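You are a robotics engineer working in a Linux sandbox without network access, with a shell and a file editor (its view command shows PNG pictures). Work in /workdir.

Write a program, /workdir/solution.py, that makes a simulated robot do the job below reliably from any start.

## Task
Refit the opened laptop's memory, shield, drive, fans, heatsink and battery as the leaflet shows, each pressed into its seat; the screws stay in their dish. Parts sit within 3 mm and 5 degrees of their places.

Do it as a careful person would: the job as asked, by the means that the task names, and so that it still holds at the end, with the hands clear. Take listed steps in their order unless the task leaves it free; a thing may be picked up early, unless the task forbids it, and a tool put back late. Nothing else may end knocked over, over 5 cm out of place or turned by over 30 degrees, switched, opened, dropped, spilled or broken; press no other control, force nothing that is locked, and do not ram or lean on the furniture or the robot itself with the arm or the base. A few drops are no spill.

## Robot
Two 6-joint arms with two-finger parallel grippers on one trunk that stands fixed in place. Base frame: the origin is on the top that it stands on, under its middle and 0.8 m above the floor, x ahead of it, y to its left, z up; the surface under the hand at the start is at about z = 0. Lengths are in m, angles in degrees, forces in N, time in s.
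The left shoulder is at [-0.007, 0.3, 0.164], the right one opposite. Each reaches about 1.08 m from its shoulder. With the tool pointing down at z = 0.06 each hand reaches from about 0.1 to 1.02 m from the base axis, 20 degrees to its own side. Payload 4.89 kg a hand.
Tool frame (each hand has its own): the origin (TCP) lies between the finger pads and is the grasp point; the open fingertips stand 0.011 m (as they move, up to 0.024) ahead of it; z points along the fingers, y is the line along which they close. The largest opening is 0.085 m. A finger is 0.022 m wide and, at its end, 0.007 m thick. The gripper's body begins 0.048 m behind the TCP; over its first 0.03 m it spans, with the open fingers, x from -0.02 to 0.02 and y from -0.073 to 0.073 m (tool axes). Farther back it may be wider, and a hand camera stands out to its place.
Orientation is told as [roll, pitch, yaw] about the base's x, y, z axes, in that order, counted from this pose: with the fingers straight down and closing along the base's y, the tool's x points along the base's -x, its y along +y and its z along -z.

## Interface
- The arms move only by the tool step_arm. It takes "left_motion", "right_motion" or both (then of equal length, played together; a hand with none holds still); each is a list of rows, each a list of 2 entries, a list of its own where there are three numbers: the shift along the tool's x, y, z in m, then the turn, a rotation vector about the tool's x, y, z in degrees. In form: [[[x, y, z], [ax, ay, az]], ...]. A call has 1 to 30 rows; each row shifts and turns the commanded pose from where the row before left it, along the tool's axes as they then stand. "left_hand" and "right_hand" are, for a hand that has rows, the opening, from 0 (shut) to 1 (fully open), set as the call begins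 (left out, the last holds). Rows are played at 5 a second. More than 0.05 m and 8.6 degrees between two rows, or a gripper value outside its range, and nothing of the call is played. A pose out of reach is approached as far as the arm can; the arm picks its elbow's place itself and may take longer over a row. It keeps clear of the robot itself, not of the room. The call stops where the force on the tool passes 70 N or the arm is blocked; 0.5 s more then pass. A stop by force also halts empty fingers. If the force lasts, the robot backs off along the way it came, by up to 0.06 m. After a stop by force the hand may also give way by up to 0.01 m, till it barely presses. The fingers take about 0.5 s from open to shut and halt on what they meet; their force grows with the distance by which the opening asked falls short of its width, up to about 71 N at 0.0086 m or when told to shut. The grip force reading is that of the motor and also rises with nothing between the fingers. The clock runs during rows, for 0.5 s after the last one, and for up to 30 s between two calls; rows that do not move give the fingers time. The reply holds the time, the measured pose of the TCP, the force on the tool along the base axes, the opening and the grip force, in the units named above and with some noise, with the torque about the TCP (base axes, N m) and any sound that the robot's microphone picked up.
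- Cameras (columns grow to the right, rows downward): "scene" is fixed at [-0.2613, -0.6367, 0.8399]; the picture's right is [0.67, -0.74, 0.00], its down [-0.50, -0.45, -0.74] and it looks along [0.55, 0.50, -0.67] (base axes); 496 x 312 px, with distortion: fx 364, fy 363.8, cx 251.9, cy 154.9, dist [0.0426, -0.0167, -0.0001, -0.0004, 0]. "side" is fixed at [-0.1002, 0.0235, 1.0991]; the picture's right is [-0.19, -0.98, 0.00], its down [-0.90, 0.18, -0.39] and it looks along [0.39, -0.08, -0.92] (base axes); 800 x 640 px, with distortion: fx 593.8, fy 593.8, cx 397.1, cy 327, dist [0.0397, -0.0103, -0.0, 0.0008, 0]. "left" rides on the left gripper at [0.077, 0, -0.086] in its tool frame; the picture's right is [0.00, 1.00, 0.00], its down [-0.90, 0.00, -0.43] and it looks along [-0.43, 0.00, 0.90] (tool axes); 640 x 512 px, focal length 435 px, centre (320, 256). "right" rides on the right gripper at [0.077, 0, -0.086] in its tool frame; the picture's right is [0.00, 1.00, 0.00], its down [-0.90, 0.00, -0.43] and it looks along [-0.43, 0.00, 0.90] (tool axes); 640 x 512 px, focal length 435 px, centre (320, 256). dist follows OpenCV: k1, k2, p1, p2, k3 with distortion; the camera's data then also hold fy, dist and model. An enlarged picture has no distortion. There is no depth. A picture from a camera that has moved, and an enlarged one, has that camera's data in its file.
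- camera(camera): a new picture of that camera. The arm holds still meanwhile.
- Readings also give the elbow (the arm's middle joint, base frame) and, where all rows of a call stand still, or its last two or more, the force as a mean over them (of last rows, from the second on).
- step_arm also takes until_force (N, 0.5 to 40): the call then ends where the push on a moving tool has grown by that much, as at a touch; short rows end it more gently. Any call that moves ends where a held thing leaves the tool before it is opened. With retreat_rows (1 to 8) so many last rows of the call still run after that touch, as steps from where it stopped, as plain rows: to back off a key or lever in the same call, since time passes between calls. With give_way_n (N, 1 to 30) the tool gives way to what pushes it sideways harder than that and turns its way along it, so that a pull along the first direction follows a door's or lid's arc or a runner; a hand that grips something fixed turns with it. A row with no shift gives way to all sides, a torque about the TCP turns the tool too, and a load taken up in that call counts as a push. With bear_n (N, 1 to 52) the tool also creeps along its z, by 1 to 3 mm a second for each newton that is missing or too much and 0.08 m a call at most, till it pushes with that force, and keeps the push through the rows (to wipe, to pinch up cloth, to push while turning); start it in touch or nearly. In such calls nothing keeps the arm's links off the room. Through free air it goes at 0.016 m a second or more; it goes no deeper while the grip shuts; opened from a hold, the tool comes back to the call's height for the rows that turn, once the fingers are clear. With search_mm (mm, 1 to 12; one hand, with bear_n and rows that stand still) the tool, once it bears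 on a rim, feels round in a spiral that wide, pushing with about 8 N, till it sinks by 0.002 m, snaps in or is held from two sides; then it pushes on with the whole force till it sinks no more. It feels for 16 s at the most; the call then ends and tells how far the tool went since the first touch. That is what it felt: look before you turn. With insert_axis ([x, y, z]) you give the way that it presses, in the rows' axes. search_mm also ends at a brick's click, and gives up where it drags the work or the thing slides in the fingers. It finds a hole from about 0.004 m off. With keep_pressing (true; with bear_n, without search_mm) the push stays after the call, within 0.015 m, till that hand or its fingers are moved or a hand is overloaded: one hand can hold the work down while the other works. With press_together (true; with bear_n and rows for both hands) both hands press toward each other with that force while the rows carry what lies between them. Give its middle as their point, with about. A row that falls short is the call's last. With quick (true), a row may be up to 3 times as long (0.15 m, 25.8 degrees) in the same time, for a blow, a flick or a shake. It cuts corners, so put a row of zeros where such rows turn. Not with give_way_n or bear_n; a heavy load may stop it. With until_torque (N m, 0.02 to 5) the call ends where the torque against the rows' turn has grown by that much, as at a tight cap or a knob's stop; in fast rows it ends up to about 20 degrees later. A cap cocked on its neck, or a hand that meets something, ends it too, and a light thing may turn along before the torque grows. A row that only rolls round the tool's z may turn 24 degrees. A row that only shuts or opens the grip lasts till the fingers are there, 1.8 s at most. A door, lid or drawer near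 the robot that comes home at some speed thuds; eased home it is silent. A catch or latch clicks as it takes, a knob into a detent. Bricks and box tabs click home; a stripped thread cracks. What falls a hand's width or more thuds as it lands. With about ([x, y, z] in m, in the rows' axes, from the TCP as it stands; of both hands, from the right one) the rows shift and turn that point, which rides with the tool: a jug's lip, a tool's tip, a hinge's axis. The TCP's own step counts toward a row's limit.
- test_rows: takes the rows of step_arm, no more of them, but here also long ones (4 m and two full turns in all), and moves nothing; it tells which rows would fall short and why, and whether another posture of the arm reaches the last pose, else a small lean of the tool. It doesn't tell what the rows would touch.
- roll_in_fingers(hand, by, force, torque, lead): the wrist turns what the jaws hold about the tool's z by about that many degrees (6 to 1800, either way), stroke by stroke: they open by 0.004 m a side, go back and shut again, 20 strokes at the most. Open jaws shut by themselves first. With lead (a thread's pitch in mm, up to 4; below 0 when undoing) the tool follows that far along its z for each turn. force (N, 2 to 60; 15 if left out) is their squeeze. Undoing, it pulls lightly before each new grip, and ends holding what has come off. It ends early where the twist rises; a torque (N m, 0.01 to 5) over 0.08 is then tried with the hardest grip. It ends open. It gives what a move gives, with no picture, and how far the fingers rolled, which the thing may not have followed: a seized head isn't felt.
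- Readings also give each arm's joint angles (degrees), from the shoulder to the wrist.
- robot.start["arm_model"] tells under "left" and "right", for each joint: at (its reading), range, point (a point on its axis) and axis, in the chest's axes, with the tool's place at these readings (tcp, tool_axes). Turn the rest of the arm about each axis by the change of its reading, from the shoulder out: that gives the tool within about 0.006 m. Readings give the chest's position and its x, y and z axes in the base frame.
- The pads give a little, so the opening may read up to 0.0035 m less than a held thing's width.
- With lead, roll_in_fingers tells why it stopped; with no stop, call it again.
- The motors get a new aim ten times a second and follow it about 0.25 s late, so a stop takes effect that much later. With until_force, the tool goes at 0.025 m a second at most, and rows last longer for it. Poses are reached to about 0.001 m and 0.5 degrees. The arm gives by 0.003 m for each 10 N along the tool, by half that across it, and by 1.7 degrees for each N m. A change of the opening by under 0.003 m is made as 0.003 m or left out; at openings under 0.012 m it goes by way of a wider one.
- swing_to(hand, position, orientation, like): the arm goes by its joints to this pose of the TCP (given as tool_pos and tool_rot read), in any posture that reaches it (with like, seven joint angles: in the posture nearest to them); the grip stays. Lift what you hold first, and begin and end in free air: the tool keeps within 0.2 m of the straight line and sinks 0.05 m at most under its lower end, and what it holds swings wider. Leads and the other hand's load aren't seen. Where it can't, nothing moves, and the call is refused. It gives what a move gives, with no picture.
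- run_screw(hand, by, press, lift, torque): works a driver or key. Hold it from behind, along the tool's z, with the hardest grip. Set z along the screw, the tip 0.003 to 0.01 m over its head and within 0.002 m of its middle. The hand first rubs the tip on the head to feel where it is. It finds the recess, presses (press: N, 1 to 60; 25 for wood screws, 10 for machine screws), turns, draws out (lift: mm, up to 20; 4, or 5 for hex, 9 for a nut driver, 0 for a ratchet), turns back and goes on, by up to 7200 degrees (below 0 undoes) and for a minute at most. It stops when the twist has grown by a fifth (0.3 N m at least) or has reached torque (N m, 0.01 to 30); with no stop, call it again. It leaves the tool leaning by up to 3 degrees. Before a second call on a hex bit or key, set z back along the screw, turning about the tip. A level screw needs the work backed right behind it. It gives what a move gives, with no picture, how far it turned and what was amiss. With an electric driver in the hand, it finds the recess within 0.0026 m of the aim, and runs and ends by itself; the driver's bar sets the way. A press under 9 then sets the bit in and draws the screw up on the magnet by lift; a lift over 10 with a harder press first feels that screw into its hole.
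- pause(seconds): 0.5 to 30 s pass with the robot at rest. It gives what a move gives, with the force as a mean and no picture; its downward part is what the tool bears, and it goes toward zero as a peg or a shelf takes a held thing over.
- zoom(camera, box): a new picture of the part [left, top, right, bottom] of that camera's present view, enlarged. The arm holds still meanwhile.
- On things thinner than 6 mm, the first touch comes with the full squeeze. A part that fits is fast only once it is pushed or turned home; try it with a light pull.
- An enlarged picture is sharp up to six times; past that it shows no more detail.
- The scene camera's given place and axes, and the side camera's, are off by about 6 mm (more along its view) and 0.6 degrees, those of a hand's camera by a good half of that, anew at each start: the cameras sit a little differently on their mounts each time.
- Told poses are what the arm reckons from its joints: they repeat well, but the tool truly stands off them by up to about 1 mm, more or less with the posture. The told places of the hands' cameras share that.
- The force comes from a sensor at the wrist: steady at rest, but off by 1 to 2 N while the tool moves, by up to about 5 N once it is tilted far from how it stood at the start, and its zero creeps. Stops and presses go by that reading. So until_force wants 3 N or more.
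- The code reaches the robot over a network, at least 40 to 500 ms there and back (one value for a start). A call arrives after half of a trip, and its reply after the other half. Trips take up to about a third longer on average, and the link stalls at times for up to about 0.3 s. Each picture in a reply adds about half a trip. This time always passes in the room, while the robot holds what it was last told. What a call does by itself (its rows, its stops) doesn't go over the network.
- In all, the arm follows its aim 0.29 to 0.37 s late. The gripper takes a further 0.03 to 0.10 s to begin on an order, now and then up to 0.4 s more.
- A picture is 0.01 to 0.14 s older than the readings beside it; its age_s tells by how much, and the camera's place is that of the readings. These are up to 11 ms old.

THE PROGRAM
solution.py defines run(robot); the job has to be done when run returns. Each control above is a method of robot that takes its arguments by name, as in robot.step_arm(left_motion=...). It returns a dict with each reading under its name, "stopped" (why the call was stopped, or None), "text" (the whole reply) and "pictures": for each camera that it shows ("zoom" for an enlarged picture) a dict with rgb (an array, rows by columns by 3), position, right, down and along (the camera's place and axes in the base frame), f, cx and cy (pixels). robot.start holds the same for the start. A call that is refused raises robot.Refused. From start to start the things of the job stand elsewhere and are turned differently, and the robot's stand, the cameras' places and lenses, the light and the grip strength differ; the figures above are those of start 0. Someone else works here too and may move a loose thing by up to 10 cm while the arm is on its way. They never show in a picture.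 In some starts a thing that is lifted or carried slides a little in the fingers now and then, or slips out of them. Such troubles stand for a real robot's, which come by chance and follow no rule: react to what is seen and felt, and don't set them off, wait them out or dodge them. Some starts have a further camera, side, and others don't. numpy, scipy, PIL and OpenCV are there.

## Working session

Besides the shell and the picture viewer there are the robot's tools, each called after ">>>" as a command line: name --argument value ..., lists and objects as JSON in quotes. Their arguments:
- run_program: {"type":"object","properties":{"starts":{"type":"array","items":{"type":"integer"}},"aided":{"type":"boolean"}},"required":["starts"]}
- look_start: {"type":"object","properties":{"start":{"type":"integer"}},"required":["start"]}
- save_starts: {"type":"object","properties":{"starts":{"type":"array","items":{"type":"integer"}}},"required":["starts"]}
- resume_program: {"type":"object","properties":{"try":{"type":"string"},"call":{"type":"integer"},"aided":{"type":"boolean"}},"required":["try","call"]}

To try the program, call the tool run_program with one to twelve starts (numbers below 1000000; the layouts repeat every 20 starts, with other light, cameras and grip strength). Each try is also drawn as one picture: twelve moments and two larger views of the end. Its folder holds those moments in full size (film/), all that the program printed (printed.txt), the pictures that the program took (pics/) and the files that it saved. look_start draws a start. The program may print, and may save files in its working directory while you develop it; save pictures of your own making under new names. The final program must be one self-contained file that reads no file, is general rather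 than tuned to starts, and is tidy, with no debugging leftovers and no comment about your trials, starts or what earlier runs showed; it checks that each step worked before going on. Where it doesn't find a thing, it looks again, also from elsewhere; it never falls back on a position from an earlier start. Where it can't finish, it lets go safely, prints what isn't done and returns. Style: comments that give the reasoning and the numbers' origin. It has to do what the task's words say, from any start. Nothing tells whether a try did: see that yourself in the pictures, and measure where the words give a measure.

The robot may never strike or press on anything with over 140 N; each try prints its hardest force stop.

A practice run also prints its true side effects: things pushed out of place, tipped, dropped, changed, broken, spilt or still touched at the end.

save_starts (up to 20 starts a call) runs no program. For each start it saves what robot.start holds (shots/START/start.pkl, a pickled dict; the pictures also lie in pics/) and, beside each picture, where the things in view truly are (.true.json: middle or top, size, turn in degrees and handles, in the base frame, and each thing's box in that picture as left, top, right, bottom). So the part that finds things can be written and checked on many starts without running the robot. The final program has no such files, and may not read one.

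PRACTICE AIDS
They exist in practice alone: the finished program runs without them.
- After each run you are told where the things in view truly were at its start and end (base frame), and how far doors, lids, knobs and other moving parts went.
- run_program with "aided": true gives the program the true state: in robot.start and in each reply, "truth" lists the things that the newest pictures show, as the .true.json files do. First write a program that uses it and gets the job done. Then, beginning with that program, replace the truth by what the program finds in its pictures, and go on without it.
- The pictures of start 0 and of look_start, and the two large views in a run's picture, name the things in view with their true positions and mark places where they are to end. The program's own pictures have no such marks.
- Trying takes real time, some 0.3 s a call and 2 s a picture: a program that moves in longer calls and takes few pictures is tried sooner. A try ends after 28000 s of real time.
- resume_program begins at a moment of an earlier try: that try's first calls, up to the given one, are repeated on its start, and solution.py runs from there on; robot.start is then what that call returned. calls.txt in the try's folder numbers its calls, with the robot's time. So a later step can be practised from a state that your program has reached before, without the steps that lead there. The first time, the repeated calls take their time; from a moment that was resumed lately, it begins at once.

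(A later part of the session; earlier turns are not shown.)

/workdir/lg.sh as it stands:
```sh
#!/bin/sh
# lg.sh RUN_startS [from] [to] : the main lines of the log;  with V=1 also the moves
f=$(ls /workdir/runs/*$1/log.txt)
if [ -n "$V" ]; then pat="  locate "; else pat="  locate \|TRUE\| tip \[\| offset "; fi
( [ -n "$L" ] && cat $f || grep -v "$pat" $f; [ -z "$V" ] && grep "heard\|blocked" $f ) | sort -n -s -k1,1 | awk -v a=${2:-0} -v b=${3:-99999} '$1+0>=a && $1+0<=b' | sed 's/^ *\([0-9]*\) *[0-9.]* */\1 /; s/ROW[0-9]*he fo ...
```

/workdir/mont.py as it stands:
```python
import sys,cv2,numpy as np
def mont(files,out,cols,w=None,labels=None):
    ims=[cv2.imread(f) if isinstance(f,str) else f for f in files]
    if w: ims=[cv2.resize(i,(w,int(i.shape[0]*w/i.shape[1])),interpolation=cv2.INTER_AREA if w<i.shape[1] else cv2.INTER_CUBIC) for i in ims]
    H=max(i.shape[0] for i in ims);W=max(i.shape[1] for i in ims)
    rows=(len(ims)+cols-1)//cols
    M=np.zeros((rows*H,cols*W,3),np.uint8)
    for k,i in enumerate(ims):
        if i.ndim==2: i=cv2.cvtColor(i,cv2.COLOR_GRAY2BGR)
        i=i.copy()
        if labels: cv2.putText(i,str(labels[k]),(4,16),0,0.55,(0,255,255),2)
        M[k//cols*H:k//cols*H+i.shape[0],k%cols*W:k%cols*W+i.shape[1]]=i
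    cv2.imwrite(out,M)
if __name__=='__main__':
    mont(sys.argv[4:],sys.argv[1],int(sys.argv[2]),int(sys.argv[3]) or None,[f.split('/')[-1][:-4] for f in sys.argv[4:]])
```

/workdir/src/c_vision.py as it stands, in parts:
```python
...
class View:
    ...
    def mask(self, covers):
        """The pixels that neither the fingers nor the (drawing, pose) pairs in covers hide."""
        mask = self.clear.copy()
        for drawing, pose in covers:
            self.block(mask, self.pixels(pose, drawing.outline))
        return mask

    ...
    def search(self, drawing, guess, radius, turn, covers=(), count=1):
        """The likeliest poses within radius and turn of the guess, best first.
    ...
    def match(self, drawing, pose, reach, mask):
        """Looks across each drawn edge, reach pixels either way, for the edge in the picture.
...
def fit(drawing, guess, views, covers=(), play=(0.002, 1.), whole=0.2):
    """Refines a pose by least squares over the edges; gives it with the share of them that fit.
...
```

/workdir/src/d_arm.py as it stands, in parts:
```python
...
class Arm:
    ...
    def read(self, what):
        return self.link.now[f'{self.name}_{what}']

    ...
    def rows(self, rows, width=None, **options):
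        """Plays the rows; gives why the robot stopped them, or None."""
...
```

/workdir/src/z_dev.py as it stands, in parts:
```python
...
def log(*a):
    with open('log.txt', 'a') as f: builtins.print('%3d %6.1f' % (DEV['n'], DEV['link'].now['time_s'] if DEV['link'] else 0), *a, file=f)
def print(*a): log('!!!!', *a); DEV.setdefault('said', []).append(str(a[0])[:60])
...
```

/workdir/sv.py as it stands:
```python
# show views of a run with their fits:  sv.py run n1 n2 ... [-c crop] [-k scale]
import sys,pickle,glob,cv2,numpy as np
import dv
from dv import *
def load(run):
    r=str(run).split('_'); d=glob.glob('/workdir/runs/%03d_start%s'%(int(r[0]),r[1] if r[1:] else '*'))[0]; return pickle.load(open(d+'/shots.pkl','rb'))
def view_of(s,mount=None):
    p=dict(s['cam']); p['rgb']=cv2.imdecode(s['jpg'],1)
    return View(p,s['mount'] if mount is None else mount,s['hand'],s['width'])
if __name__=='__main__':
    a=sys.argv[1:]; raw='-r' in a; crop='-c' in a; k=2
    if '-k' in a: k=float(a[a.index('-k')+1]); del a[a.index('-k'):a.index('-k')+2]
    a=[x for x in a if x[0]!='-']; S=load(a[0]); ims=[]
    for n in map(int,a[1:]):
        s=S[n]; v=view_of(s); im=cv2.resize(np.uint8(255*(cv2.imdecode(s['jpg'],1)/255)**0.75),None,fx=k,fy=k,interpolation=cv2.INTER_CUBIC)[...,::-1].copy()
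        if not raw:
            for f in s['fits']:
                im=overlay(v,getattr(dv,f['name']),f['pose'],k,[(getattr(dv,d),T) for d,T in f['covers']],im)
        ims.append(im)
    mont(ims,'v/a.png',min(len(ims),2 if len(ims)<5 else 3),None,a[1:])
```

```bash
cd /workdir && cat > hs.py <<'EOF'
import sys,glob,re
for r in sys.argv[1:]:
  for d in sorted(glob.glob('/workdir/runs/%03d_start*'%int(r)),key=lambda d:int(d.split('start')[1])):
    L=open(d+'/log.txt').read().split('\n'); cur=None; rows=[]; last=''; lap=''
    for l in L:
        m=re.match(r'\s*(\d+)\s+[\d.]+ +(.*)',l)
        if not m: continue
        n,t=int(m[1]),m[2]
        if t.startswith('offset heatsink'): last=re.search(r'\((.*?)\)',t)[1]
        if t.startswith('>> place heatsink'): cur=[d[14:17]+'_'+d.split('start')[1]]; rows.append(cur); last=''; first=True
        if cur is None: continue
        if t.startswith('INSPECT heatsink') and first:
            first=False
            if last:
                a=[float(x) for x in last.replace('|','').split()]; b=[float(x) for x in re.search(r'\((.*?)\)',t)[1].replace('|','').split()]
                cur.append('%d %s aim %.1f %.1f yaw%.2f r%.1f p%.1f-> %.1f %.1f z%.1f r%.1f p%.1f yaw%.2f:'%(n,t.split()[2][0],a[0],a[1],a[5],a[3],a[4],*b))
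        if t.startswith('PRESSED') and len(cur)>1 and len(cur)<8:
            p=t.split(); z=re.findall(r'(\w+):([\d.]+)',t); hard=max([(int(f),float(h)) for f,h in z if f!='t'] or [(0,0)])
            cur.append(('%s %s>%.1f'%({'-161':'R','165':'L','5':'M'}[p[2]],p[4][:-1],float(p[4])+hard[1]-float(z[0][1]) if hard[0] else 0) if p[1]=='heatsink' else p[1][:2])+''.join(w[0].upper() for w in re.findall("snap|pop",t)).replace('S','*').replace('P','!'))
        if t.startswith('==== SEATED heatsink'): cur.append('OK'); cur=None
    for c in rows:
        if len(c)>1: print(' '.join(c))
EOF
python3 hs.py 83 89
```

```text
083_20 325 l aim -6.0 0.4 yaw0.12 r-2.2 p-0.2-> -0.3 -0.4 z5.3 r-0.5 p-1.9 yaw0.24: R 2.9>2.5 L 5.2>4.6 M 6.7>5.9
083_20 423 l aim -6.1 0.2 yaw-0.12 r-2.7 p-0.3-> -0.1 -0.6 z1.9 r0.6 p-0.2 yaw-0.11: R 1.3>-0.1 L 4.5>1.4 M 4.2>0.4* OK
083_21 519 l aim -6.2 0.3 yaw0.05 r-2.7 p-0.1-> -0.3 -0.3 z5.2 r-0.4 p-2.0 yaw0.09: R 3.4>2.5 L 5.8>4.7 M 7.1>3.7
083_21 601 l aim -5.8 0.9 yaw0.16 r-2.7 p0.2-> 0.1 0.2 z1.1 r0.2 p0.4 yaw-0.31: R 1.7>-0.1 L 1.8>0.2 M 2.0>0.7* OK
083_22 393 l aim -5.9 0.6 yaw0.07 r-2.3 p-0.3-> 0.2 -0.6 z4.5 r-0.1 p0.3 yaw0.02: R 4.7>2.8 L 1.3>-0.5 M 1.7>-0.3* OK
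083_23 333 l aim -6.0 1.0 yaw0.03 r-2.3 p0.2-> -0.0 -0.5 z1.9 r0.5 p-0.2 yaw-0.08: R 1.3>0.0 L 3.2>2.1! br* M 2.3>0.1* OK
083_25 317 l aim -6.2 0.7 yaw0.17 r-2.2 p0.3-> 0.4 -0.8 z4.6 r-0.5 p-1.1 yaw-0.02: R 5.0>2.6 L 3.2>2.8!* M 2.5>1.0* OK
083_26 347 l aim -6.7 0.6 yaw0.14 r-2.4 p-0.3-> 0.1 -0.6 z2.1 r0.6 p0.1 yaw-0.15: R 0.8>-0.8 L 3.7>0.7 M 3.7>-0.3* OK
083_27 304 l aim -5.7 0.4 yaw-0.13 r-2.5 p0.0-> -1.1 0.1 z4.0 r-0.4 p-0.2 yaw0.85:
083_27 342 l aim -5.7 0.6 yaw0.09 r-2.8 p-0.3-> 0.1 -0.9 z4.5 r-0.0 p0.8 yaw0.08: R 5.2>2.3!* L 2.1>0.6! br* M 1.8>0.7*!* OK
083_28 1023 l aim -6.0 -0.1 yaw0.06 r-2.5 p-0.2-> -0.1 0.1 z5.1 r-0.4 p-2.2 yaw0.08: R 2.9>2.5 L 4.8>0.9 M 4.3>3.8
083_28 1112 l aim -6.7 0.8 yaw0.04 r-2.5 p0.0-> 1.0 -0.7 z3.2 r-0.5 p0.9 yaw0.62:
083_28 1162 l aim -6.4 0.7 yaw-0.11 r-2.8 p0.0-> 0.6 -1.3 z4.0 r-0.3 p0.4 yaw0.09: R 5.0>2.7 L 1.6>0.8 M 3.7>3.1
083_28 1258 l aim -5.5 0.5 yaw-0.10 r-2.7 p0.2-> -0.2 -0.9 z3.6 r-0.2 p-1.0 yaw0.02: R 5.9>3.4 L 3.2>2.3 M 2.0>1.1
083_28 1353 l aim -6.7 0.7 yaw-0.02 r-2.4 p-0.4-> 0.2 -0.6 z2.0 r0.7 p-0.6 yaw-0.35: R 1.4>0.1 L 3.0>2.4 M 2.3>1.2!*!
083_30 319 l aim -5.9 0.7 yaw-0.21 r-2.5 p-0.1-> -0.1 -0.6 z2.0 r0.6 p-0.2 yaw-0.14: R 1.3>0.0 L 3.9>1.3! br* M 3.8>2.9! br* bl
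083_30 472 l aim -6.3 0.5 yaw0.00 r-2.5 p-0.1-> -0.5 -0.0 z4.7 r-0.1 p-0.1 yaw0.34: R 5.9>2.2! L 1.5>0.4 br* M 3.7>2.9 br bl OK
083_32 314 l aim -6.2 0.8 yaw-0.14 r-2.3 p-0.2-> 0.1 -0.7 z4.2 r-0.5 p-0.5 yaw-0.06: R 5.3>3.0 L 2.7>0.9 M 4.0>2.5
083_32 381 l aim -5.9 0.6 yaw0.13 r-2.5 p0.5-> 0.4 -1.0 z5.0 r-0.4 p-0.2 yaw-0.09: R 4.1>2.4!* L 2.2>1.1 M 2.0>0.5 br bl
083_32 466 l aim -6.3 1.2 yaw0.07 r-2.7 p-0.3-> 0.0 -0.1 z1.5 r0.2 p0.6 yaw-0.07: R 2.1>0.2 L 2.0>0.7 M 2.2>0.8 br bl
083_32 574 l aim -5.7 0.2 yaw0.01 r-2.6 p-0.5-> 0.7 -0.1 z3.1 r-0.7 p0.9 yaw-0.24: R 6.1>5.1!* L 1.8>0.1 M 1.7>0.5* OK
083_33 329 l aim -5.5 0.9 yaw-0.01 r-2.4 p0.1-> -0.0 -0.6 z2.2 r0.7 p-0.0 yaw-0.11: R 1.2>-0.2 L 3.6>0.7! br* M 2.0>1.1 br bl
083_33 516 l aim -5.8 0.6 yaw-0.01 r-2.2 p0.3-> 0.2 0.3 z1.2 r0.2 p0.5 yaw-0.22: R 1.8>-0.2!*! L 1.4>-0.4 br* M 1.6>0.0* OK
089_0 587 l aim -6.2 0.4 yaw0.12 r-2.7 p-0.0-> -0.7 0.4 z3.8 r-0.5 p0.0 yaw0.57:
089_0 639 l aim -6.1 0.5 yaw0.17 r-2.5 p-0.5-> -0.1 -0.7 z4.9 r-0.3 p-0.5 yaw0.11: R 5.0>2.1!* L 2.4>-0.2 M 1.6>0.2* OK
089_1 554 l aim -6.2 0.7 yaw0.20 r-2.5 p-0.2-> 0.0 -0.6 z1.9 r0.6 p0.0 yaw-0.18: R 1.2>-0.3 L 3.2>0.6 M 2.2>0.8
089_1 650 l aim -6.0 0.9 yaw0.14 r-2.8 p0.1-> 0.1 -0.2 z1.0 r0.2 p0.1 yaw-0.14: R 1.6>-0.2!*!* L 1.0>-0.5 M 1.6>-0.0* OK
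089_3 840 l aim -6.2 0.6 yaw-0.00 r-2.2 p-0.1-> 0.7 -0.8 z4.8 r0.0 p1.1 yaw0.24: R 4.4>2.2 L 1.9>0.8 M 3.6>3.1
089_3 935 l aim -6.5 0.2 yaw-0.02 r-2.5 p0.1-> 0.1 -1.0 z3.4 r-0.5 p1.0 yaw0.16: R 3.5>2.3!* L 1.8>1.3! br* M 2.2>1.0*!* OK
089_4 561 l aim -5.8 0.7 yaw-0.01 r-2.8 p0.3-> 0.0 -0.5 z2.0 r0.4 p0.1 yaw-0.18: R 0.7>-0.6 L 2.5>0.0! br* M 1.6>-0.7!* br* OK
089_5 755 l aim -6.3 0.8 yaw-0.04 r-2.3 p-0.1-> -0.2 -0.8 z4.6 r-0.2 p-1.0 yaw0.12: R 2.7>2.3 L 1.7>1.3 M 3.6>2.8 R 1.6>-0.2 L 1.3>-0.0 M 1.5>0.2* OK
089_7 606 l aim -5.5 0.7 yaw-0.12 r-2.4 p0.4-> -0.2 -0.7 z2.0 r0.6 p0.3 yaw-0.09: R 1.3>0.2 L 3.6>1.3! br* M 2.3>1.3 br bl
089_7 812 l aim -5.5 0.6 yaw-0.12 r-2.6 p0.1-> -0.4 -0.2 z4.9 r-0.1 p0.0 yaw0.43: R 6.7>4.9 L 1.7>0.9! br* M 3.7>3.2 br bl
089_7 1112 l aim -6.1 0.4 yaw-0.10 r-2.4 p0.2-> -0.2 -0.7 z1.6 r0.5 p-0.2 yaw-0.21: R 1.4>0.1 L 3.2>1.4! br* M 2.5>1.3 br bl
089_7 1351 l aim -5.9 0.9 yaw0.18 r-2.5 p0.1-> -0.1 -0.9 z3.3 r-0.5 p0.9 yaw0.09: R 5.6>2.4!* L 4.2>1.1* M 1.6>1.0 br bl me
089_7 1545 l aim -6.1 0.6 yaw0.15 r-2.4 p0.2-> 1.4 -0.8 z4.6 r0.2 p-0.4 yaw-0.62:
089_7 1588 l aim -5.9 0.1 yaw-0.03 r-2.5 p0.1-> 0.1 -0.7 z4.7 r0.2 p1.1 yaw-0.30: R 1.1>-0.2!*!*! L 2.9>1.0 br* M 2.2>1.2! br* bl
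089_7 1808 l aim -6.2 0.3 yaw0.11 r-2.5 p-0.0-> -0.6 -0.0 z3.3 r-0.5 p0.9 yaw0.12: R 5.6>2.5! L 1.6>0.8!* br* M 2.1>0.8*!! br* bl* OK
089_9 530 l aim -6.0 0.8 yaw-0.13 r-2.6 p-0.0-> -0.4 0.5 z4.0 r-0.4 p-0.1 yaw0.21: R 6.7>6.1 L 1.7>1.1 M 4.6>4.3
089_9 625 l aim -5.7 0.1 yaw0.02 r-2.4 p-0.2-> -0.5 -0.7 z5.4 r-0.5 p-2.1 yaw0.07: R 2.9>2.5 L 3.4>0.6!* M 1.7>0.3* OK
089_12 623 l aim -6.1 0.0 yaw0.08 r-2.6 p0.2-> -0.3 -0.1 z5.1 r-0.3 p-1.7 yaw0.20: R 3.0>2.3 L 4.8>4.2 M 5.3>2.3 R 1.1>-0.8! L 1.0>-0.3 br* OK
089_14 497 r aim -6.0 0.5 yaw0.11 r-2.5 p0.1-> -0.5 0.1 z4.9 r-0.2 p-0.3 yaw0.55: ba!**
089_18 763 l aim -5.9 0.4 yaw-0.01 r-2.7 p-0.0-> 0.0 -0.5 z2.0 r0.5 p0.1 yaw-0.21: R 1.9>0.6 L 3.9>1.1 M 4.3>0.8* OK
```

```bash
cd /workdir && grep -h "PRESSED heatsink 5 proud [3-7]" runs/083*/log.txt runs/089*/log.txt | sed 's/.*proud/proud/; s/loose . [a-z]* [-0-9.]* //' | cut -c1-90 | awk '{print $2,$3,$4,$5,$6}' | column -c 200; cat dv.py | head -30; cat > mv.py <<'EOF'
from sv import *
import re,sys
for run in sys.argv[1:]:
    S=load(run); r=run.split('_'); d='runs/%03d_start%s'%(int(r[0]),r[1]); st=pickle.load(open(d+'/states.pkl','rb')); out=[]; L=open(d+'/log.txt').read().split('\n')
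    for i,l in enumerate(L):
        m=re.match(r'\s*(\d+).*>> pick (.*) grip (\d)',l)
        if m:
            n=min(k for k in S if k>int(m[1])); name={'brown fan':'BROWN_FAN','black fan':'BLACK_FAN'}.get(m[2],m[2].upper()); P=pickle.loads(st[n-1])['places'][m[2]]; D=getattr(dv,name); v=view_of(S[n])
            pose,share=fit(D,P,[v]); sight=len(v.match(D,P,2,v.mask([]))[0])/len(D.points)
            if share<0.6: out.append('%d %s g%s %.2f/%.2f'%(n,m[2][:4],m[3],share,sight))
    print(run,' | '.join(out[:14]))
EOF
python3 mv.py 89_3 89_14 89_18 89_5 89_0 89_9
```

```text
import pickle,sys,time,glob,os
import numpy as np
np.set_printoptions(precision=3, suppress=True, linewidth=170)
for f in ('a_head','b_draw0','b_draw1','c_vision'):
    if os.path.exists('/workdir/src/%s.py'%f): exec(compile(open('/workdir/src/%s.py'%f).read(),f,'exec'))
from mont import mont
def attitude(yaw, lean=0., roll=0.):
    return Rotation.from_euler('xyz', [roll, lean, yaw], degrees=True).as_matrix() * [-1, 1, -1]
def toolof(p):
    ax=np.stack([p['right'],p['down'],p['along']],1)
    C=np.array([[0,1,0],[-0.903,0,-0.43],[-0.43,0,0.903]]).T
    R=Rotation.from_matrix(ax@C.T).as_matrix(); T=np.eye(4); T[:3,:3]=R; T[:3,3]=p['position']-R@[0.077,0,-0.086]
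    return T@np.diag([-1.,1,-1,1])
def mkview(p, mount=None, width=None, hand=None):
    if width is None:
        r=p.get('reading') or {}
        width=r.get((hand or 'left')+'_grip_width',0.085)
    return View(p, np.eye(4) if mount is None else mount, toolof(p), width)
def overlay(view, drawing, pose, k=2, covers=(), im=None, crop=False):
    if im is None:
        im=cv2.resize(np.uint8(255*(view.rgb/255)**0.7),None,fx=k,fy=k,interpolation=cv2.INTER_CUBIC)[...,::-1].copy()
    mask=view.mask(covers)
    for c in cv2.findContours(cv2.resize(mask,None,fx=k,fy=k,interpolation=0),cv2.RETR_LIST,cv2.CHAIN_APPROX_SIMPLE)[0]: cv2.polylines(im,[c],True,(255,255,0),1)
    P,seen,ac,found=view.match(drawing,pose,2,mask); uv=view.pixels(pose,P)
    ok=found&(abs(((uv-seen)*ac).sum(1))<1)
    for q,o,f in zip(uv,ok,found):
        c=tuple(np.int32(((q+.5)*k-.5)*16)); cv2.circle(im,c,16,(0,255,0) if o else (0,160,255) if f else (0,0,255),-1,cv2.LINE_AA,4)
    if crop and len(uv):
        a=np.maximum(0,(uv.min(0)-15)*k).astype(int); b=((uv.max(0)+15)*k).astype(int); im=im[a[1]:b[1],a[0]:b[0]]
    return im
89_3 49 memo g0 0.51/1.00 | 62 memo g1 0.45/1.00 | 86 memo g3 0.45/1.00 | 100 memo g4 0.46/1.00 | 126 memo g0 0.50/1.00 | 140 memo g1 0.42/1.00 | 150 memo g2 0.60/1.00 | 165 memo g3 0.42/1.00 | 174 memo g4 0.45/1.00 | 198 memo g0 0.49/1.00 | 214 memo g1 0.45/1.00 | 224 memo g2 0.40/1.00 | 234 memo g3 0.45/1.00 | 251 memo g4 0.44/1.00
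89_14 468 heat g0 0.59/0.43 | 500 heat g0 0.44/0.43 | 509 heat g1 0.42/0.43 | 518 heat g2 0.45/0.41 | 534 heat g3 0.34/0.49 | 543 heat g4 0.28/0.52 | 552 heat g5 0.33/0.48 | 573 heat g0 0.42/0.43 | 582 heat g1 0.38/0.43 | 591 heat g2 0.41/0.43 | 600 heat g3 0.31/0.50 | 609 heat g4 0.28/0.53 | 618 heat g5 0.24/0.47 | 638 heat g0 0.41/0.42
89_18 809 batt g0 0.02/0.60
89_5 42 memo g0 0.45/1.00 | 814 heat g0 0.48/0.43
89_0 590 heat g0 0.49/0.42
89_9 44 memo g0 0.47/1.00 | 589 heat g0 0.50/0.42bash: column: command not found
```

```bash
cd /workdir && grep -h "PRESSED heatsink 5 proud [3-7]" runs/083*/log.txt runs/089*/log.txt | sed 's/.*proud/proud/; s/loose . [a-z]* [-0-9.]* //' | awk '{print $2,$4,$5,$6}' | paste - - - ; V=1 ./lg.sh 089_start3 40 105 | grep -v "'left_hand': \(0.9\|0.4\)" | cut -c1-140; python3 sv.py 89_3 49 62 86 100 -k 1
```

```text
6.70 10:20.74 25:20.60 52:20.25	4.29 10:16.00 25:14.47['snap'] 10:14.52	7.17 10:21.14 25:18.17 52:17.97
3.70 10:17.84 25:15.09 52:14.22['snap']	4.32 10:18.37 25:18.27 52:18.11	3.76 10:17.74 25:17.62 52:17.32
3.87 10:17.97 25:18.00 52:17.26	3.71 10:17.97 25:17.85 52:17.54	4.06 10:18.33 25:17.53 52:17.01
5.31 10:19.61 25:17.77 52:16.85	4.39 10:18.22 25:17.76 52:14.90['snap']	3.61 10:17.59 25:17.47 52:17.32
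3.64 10:17.52 25:16.97 52:16.91	3.76 10:17.45 25:17.30 52:17.21	3.37 10:17.03 25:16.28 52:15.78['pop']
3.22 10:16.97 25:16.55 52:15.61	4.69 10:18.42 25:18.37 52:18.31	
41 spot memory 39 (228.66 -50.92 15.48 | -0.83 0.26 -179.60)
45 INSPECT memory left (4.48 217.73 -10.33 | 3.11 1.36 179.89)
45 TRUE memory module [0.227, -0.051, 0.001] -90.0 0 [0.0, 0.003]
45 >> pick memory grip 0 at (-69.18 247.64 1.77 | -3.11 -1.37 -179.85)
50 left dn tip [229.66 -51.23 7.05] [0.9, -2.1, -179.8] F [-0.2, -0.4, 0.1] w 0.0739 0.0 
52 left dn tip [229.96 -51.35 5.65] [0.2, -2.5, -179.8] F [-0.6, -0.2, 0.3] w 0.0742 0.1 ['touch']
52 !!!! memory: the fingers find no room beside the memory
59 INSPECT memory left (4.44 217.72 -9.94 | -3.63 -0.32 -179.85)
59 TRUE memory module [0.227, -0.051, 0.001] -90.0 0 [0.0, 0.003]
59 >> pick memory grip 1 at (-69.22 247.63 2.16 | -3.63 -0.33 -179.65)
62 !!!! memory: the memory is not where it was
68 INSPECT memory left (4.60 217.78 -9.96 | -3.31 -0.88 -179.96)
68 TRUE memory module [0.227, -0.051, 0.001] -90.0 0 [0.0, 0.003]
68 >> pick memory grip 2 at (-69.06 247.70 2.14 | -3.31 -0.89 -179.76)
73 left dn tip [227.17 -51.1 10.21] [0.4, -18.3, -180.0] F [-0.3, 0.2, -0.5] w 0.0749 0.1 
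76 left dn tip [228.07 -51.65 8.61] [0.4, -18.3, -179.4] F [-0.6, 0.1, 0.2] w 0.0749 1.1 ['touch']
76 !!!! memory: the fingers find no room beside the memory
83 INSPECT memory left (4.47 217.68 -9.83 | -3.41 -0.78 -179.94)
83 TRUE memory module [0.227, -0.051, 0.001] -90.0 0 [0.0, 0.003]
83 >> pick memory grip 3 at (-69.19 247.59 2.27 | -3.41 -0.79 -179.74)
87 left dn tip [229.84 -38.02 9.97] [-2.1, -16.3, -89.3] F [-0.3, -0.7, -0.2] w 0.037 0.0 
90 left dn tip [229.52 -37.56 3.96] [-2.6, -16.1, -88.6] F [0.1, -0.5, -0.2] w 0.037 0.0 ['touch']
90 !!!! memory: the fingers find no room beside the memory
97 INSPECT memory left (4.38 217.58 -9.82 | 3.70 1.58 179.81)
97 TRUE memory module [0.227, -0.051, 0.001] -90.0 0 [0.0, 0.003]
97 >> pick memory grip 4 at (-69.28 247.49 2.28 | -3.70 -1.58 -179.90)
101 left dn tip [229.38 -71.17 9.22] [-2.2, -16.7, -89.5] F [0.0, -0.4, -0.1] w 0.037 0.1 
104 left dn tip [229.41 -71.63 4.48] [-2.8, -17.1, -88.9] F [-0.5, -0.1, -0.5] w 0.037 0.1 ['touch']
104 !!!! memory: the fingers find no room beside the memory
```

View /workdir/v/a.png

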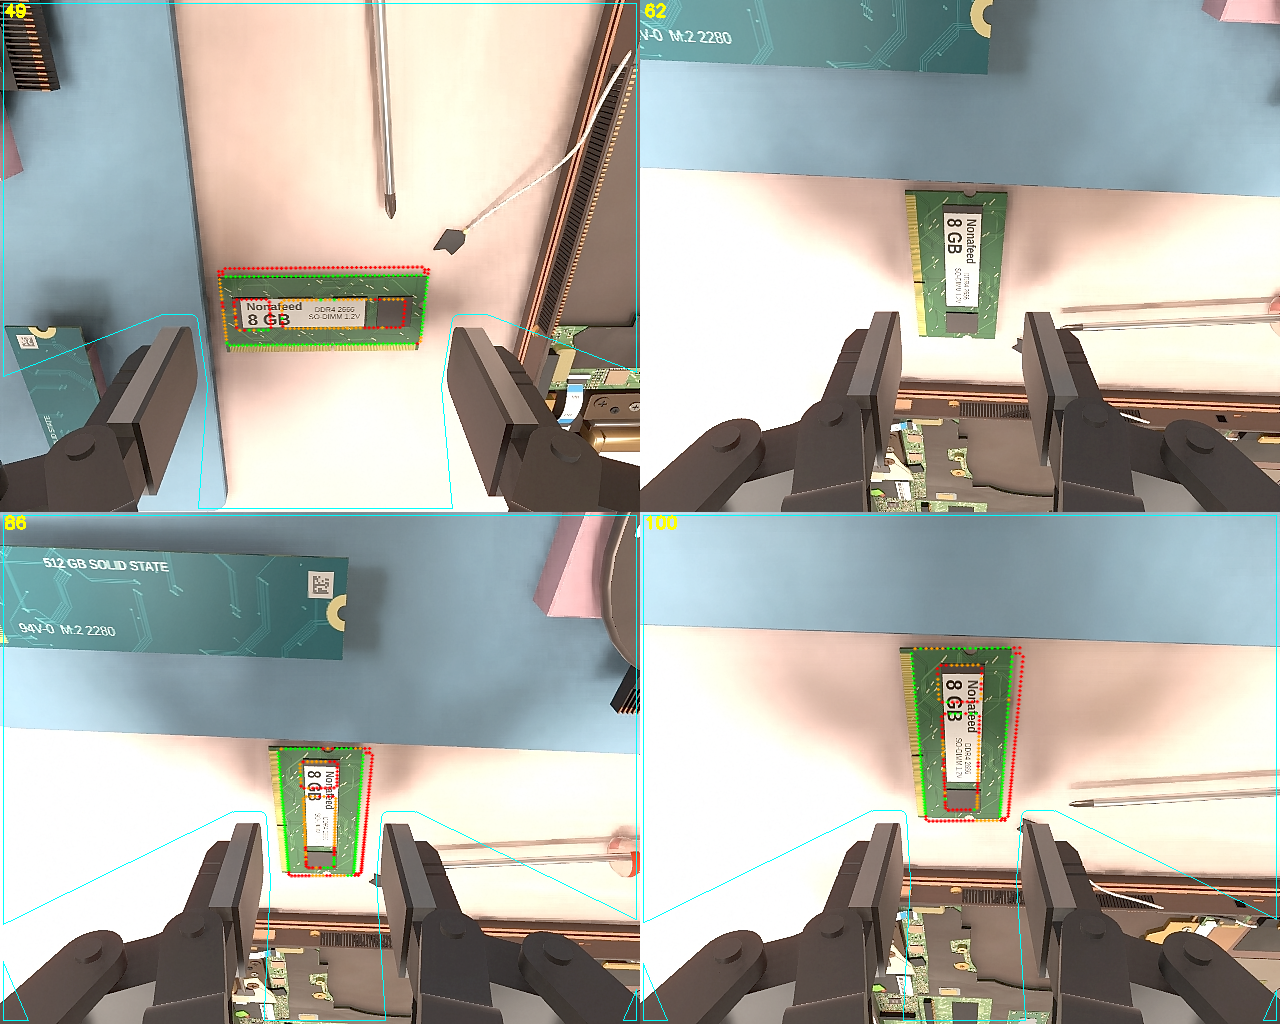

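```bash
cd /workdir && V=1 ./lg.sh 089_start2 36 215 | grep -v "'left_hand': \(0.9\|0.4\)\|spot memory .* None\|INSPECT" | cut -c1-140 | head -52; grep "spot battery\|locate BATTERY\|DROP\|TRUE laptop bat" runs/089_start1/log.txt | tail -64 | grep -v None | head -14 | cut -c1-130; python3 -c "
from sv import *
S=load('89_1'); print([k for k in S if 720<k<790])
for k in S:
    if 735<k<750: print(k,[(t['centre'],t['tilt']) for t in S[k]['truth'] if 'battery' in t['name']])"
```

```text
36 !!!! memory: the memory is not between the fingers
37 left {'left_hand': 0.896} tip [223.15 580.3 52.98] [0.0, 17.8, 0.0] F [-0.7, 0.4, 0.1] w 0.0764 0.0 
42 TRUE memory module [0.226, 0.615, 0.014] -90.0 20 [0.001, 0.027]
42 >> pick memory grip 0 at (-72.20 296.96 11.20 | 18.59 -1.06 0.05)
47 left dn tip [221.59 600.79 20.87] [20.3, 23.4, 8.5] F [-0.5, 0.2, 0.0] w 0.0745 0.1 
52 left dn tip [220.71 600.9 17.76] [20.3, 23.3, 8.5] F [-0.5, 0.6, 0.7] w 0.0745 0.0 ['touch']
52 !!!! memory: the fingers find no room beside the memory
59 TRUE memory module [0.226, 0.615, 0.014] -90.0 20 [0.001, 0.027]
59 >> pick memory grip 2 at (-72.19 312.45 14.36 | 19.88 0.11 0.13)
63 left dn tip [221.05 612.45 23.41] [21.7, 22.6, 8.6] F [-0.3, 0.2, -0.1] w 0.0745 0.1 
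66 left dn tip [221.12 612.47 18.6 ] [21.6, 22.6, 9.1] F [0.1, 0.1, 0.7] w 0.0745 0.1 ['touch']
66 !!!! memory: the fingers find no room beside the memory
73 TRUE memory module [0.226, 0.615, 0.014] -90.0 20 [0.001, 0.027]
73 >> nudge memory
73 >> slide memory
76 left dn tip [215.18 613.54 20.15] [-0.1, 5.6, 0.5] F [-0.3, 0.1, 1.0] w 0.0451 0.1 
81 left dn tip [215.52 613.9 19.65] [0.0, 5.5, 0.0] F [-0.4, -0.3, 1.8] w 0.0451 0.4 ['touch']
82 left {'bear_n': 4} tip [210.12 635.56 13.25] [-0.1, 5.5, 0.0] F [-0.5, -0.1, 1.6] w 0.0451 0.3 
83 left {'bear_n': 4} tip [210.22 635.16 13.65] [-0.1, 5.5, 0.0] F [-0.2, -0.2, 0.4] w 0.0451 0.1 
83 !!!! memory: the left hand fell short
84 left {'left_hand': 0.566} tip [210.27 635.16 14.18] [-0.1, 5.5, 0.0] F [-0.5, 0.1, 0.4] w 0.0483 0.0 
90 TRUE memory module [0.226, 0.609, 0.012] -90.0 20 [-0.001, 0.025]
90 >> pick memory grip 0 at (-72.75 306.64 13.44 | 21.01 0.63 0.67)
94 left dn tip [221.18 606.87 23.14] [22.9, 22.9, 10.0] F [-0.2, 0.3, 0.1] w 0.0745 0.0 
95 left dn tip [220.98 606.36 19.24] [22.8, 22.9, 9.9] F [-0.1, 0.6, 1.0] w 0.0745 0.0 ['touch']
95 !!!! memory: the fingers find no room beside the memory
102 TRUE memory module [0.226, 0.609, 0.012] -90.0 20 [-0.001, 0.025]
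102 >> pick memory grip 2 at (-72.42 306.62 12.38 | 20.20 0.10 0.33)
106 left dn tip [221.32 605.9 23.05] [22.1, 22.6, 9.0] F [-0.2, 0.2, 0.0] w 0.0745 0.0 
111 left dn tip [220.73 606.32 19.1 ] [22.5, 22.8, 9.6] F [-0.1, 0.1, 0.6] w 0.0745 0.6 ['touch']
111 !!!! memory: the fingers find no room beside the memory
118 TRUE memory module [0.226, 0.609, 0.012] -90.0 20 [-0.001, 0.025]
118 >> nudge memory
118 >> slide memory
121 left dn tip [214.85 607.47 20.85] [0.3, 8.1, 0.8] F [-0.8, 1.0, 3.4] w 0.0456 0.6 
126 left dn tip [214.91 607.63 19.76] [-0.1, 7.9, 0.7] F [-0.6, 0.1, 1.3] w 0.0451 0.3 ['touch']
127 left {'bear_n': 4} tip [193.46 609.53 17.53] [-0.1, 7.8, 0.6] F [0.8, 0.5, 2.1] w 0.0456 0.2 
133 TRUE memory module [0.228, 0.605, 0.011] -85.0 17 [-0.001, 0.022]
133 >> pick memory grip 0 at (-70.86 302.62 12.10 | 17.80 1.74 5.47)
137 left dn tip [222.77 602.03 21.77] [19.0, 20.1, 12.2] F [-0.7, 0.0, 0.6] w 0.0745 0.0 
141 left dn tip [224.35 602.19 16.65] [19.2, 19.7, 12.3] F [0.1, 0.3, 1.0] w 0.0745 0.3 ['touch']
141 !!!! memory: the fingers find no room beside the memory
148 TRUE memory module [0.228, 0.605, 0.011] -85.0 17 [-0.001, 0.022]
148 >> pick memory grip 2 at (-70.64 302.81 11.09 | 17.54 1.01 5.24)
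152 left dn tip [223.57 602.75 20.15] [18.7, 18.9, 11.9] F [-0.4, 0.5, 0.5] w 0.0745 0.0 
157 left dn tip [223.47 602.53 15.94] [18.6, 18.9, 11.8] F [-0.4, 0.5, 1.4] w 0.0745 0.0 ['touch']
157 !!!! memory: the fingers find no room beside the memory
164 TRUE memory module [0.228, 0.605, 0.011] -85.0 17 [-0.001, 0.022]
164 >> nudge memory
164 >> slide memory
167 left dn tip [217.23 602.29 19.66] [-0.1, 7.9, 5.2] F [-0.2, 0.0, 2.2] w 0.0451 0.2 ['touch']
168 left {'bear_n': 4} tip [235.29 614.25 15.66] [-0.2, 8.0, 5.2] F [-0.7, 0.0, 0.5] w 0.0451 0.0 
841 1553.0   locate BATTERY [839, 841] (363.25 -366.85 66.06 | -0.26 -3.97 -0.28) 0.34 moved (-9.18 -10.18 -2.16 | -0.25 -3.97 0.0
841 1553.0   locate BATTERY [839, 841] (373.10 -362.36 20.48 | 1.80 3.51 0.08) 0.25 moved (0.64 -5.62 5.48 | 1.79 3.52 0.45)
841 1553.0   locate BATTERY [839, 841] (370.39 -368.05 6.91 | 0.47 1.15 2.98) 0.12 moved (-2.03 -11.34 1.91 | 0.47 1.16 3.35)
841 1553.0   locate BATTERY [839, 841] (373.94 -364.43 17.25 | 2.04 2.71 0.06) 0.23 moved (1.49 -7.99 5.86 | 4.86 2.71 0.50)
841 1553.0   locate BATTERY [839, 841] (375.53 -360.95 10.71 | 5.27 2.84 0.97) 0.23 moved (3.06 -4.21 -0.08 | 2.43 2.89 1.27)
841 1553.0   locate BATTERY [839, 841] (375.96 -359.88 9.48 | 4.26 -3.00 0.50) 0.17 moved (3.20 -3.13 -2.05 | 4.33 6.06 0.53)
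841 1553.0   locate BATTERY [839, 841] (374.49 -361.76 14.84 | 3.92 3.66 0.64) 0.23 moved (1.40 -5.01 4.11 | 3.82 -5.38 1.32)
[721, 724, 731, 738, 740, 742, 744, 746, 748, 758, 760, 762, 764, 766, 776, 786, 788]
738 [([0.355, -0.395, 0.039], 11)]
740 [([0.355, -0.395, 0.039], 11)]
742 [([0.355, -0.395, 0.039], 11)]
744 [([0.355, -0.395, 0.039], 11)]
746 [([0.355, -0.395, 0.039], 11)]
748 [([0.355, -0.395, 0.039], 11)]
```

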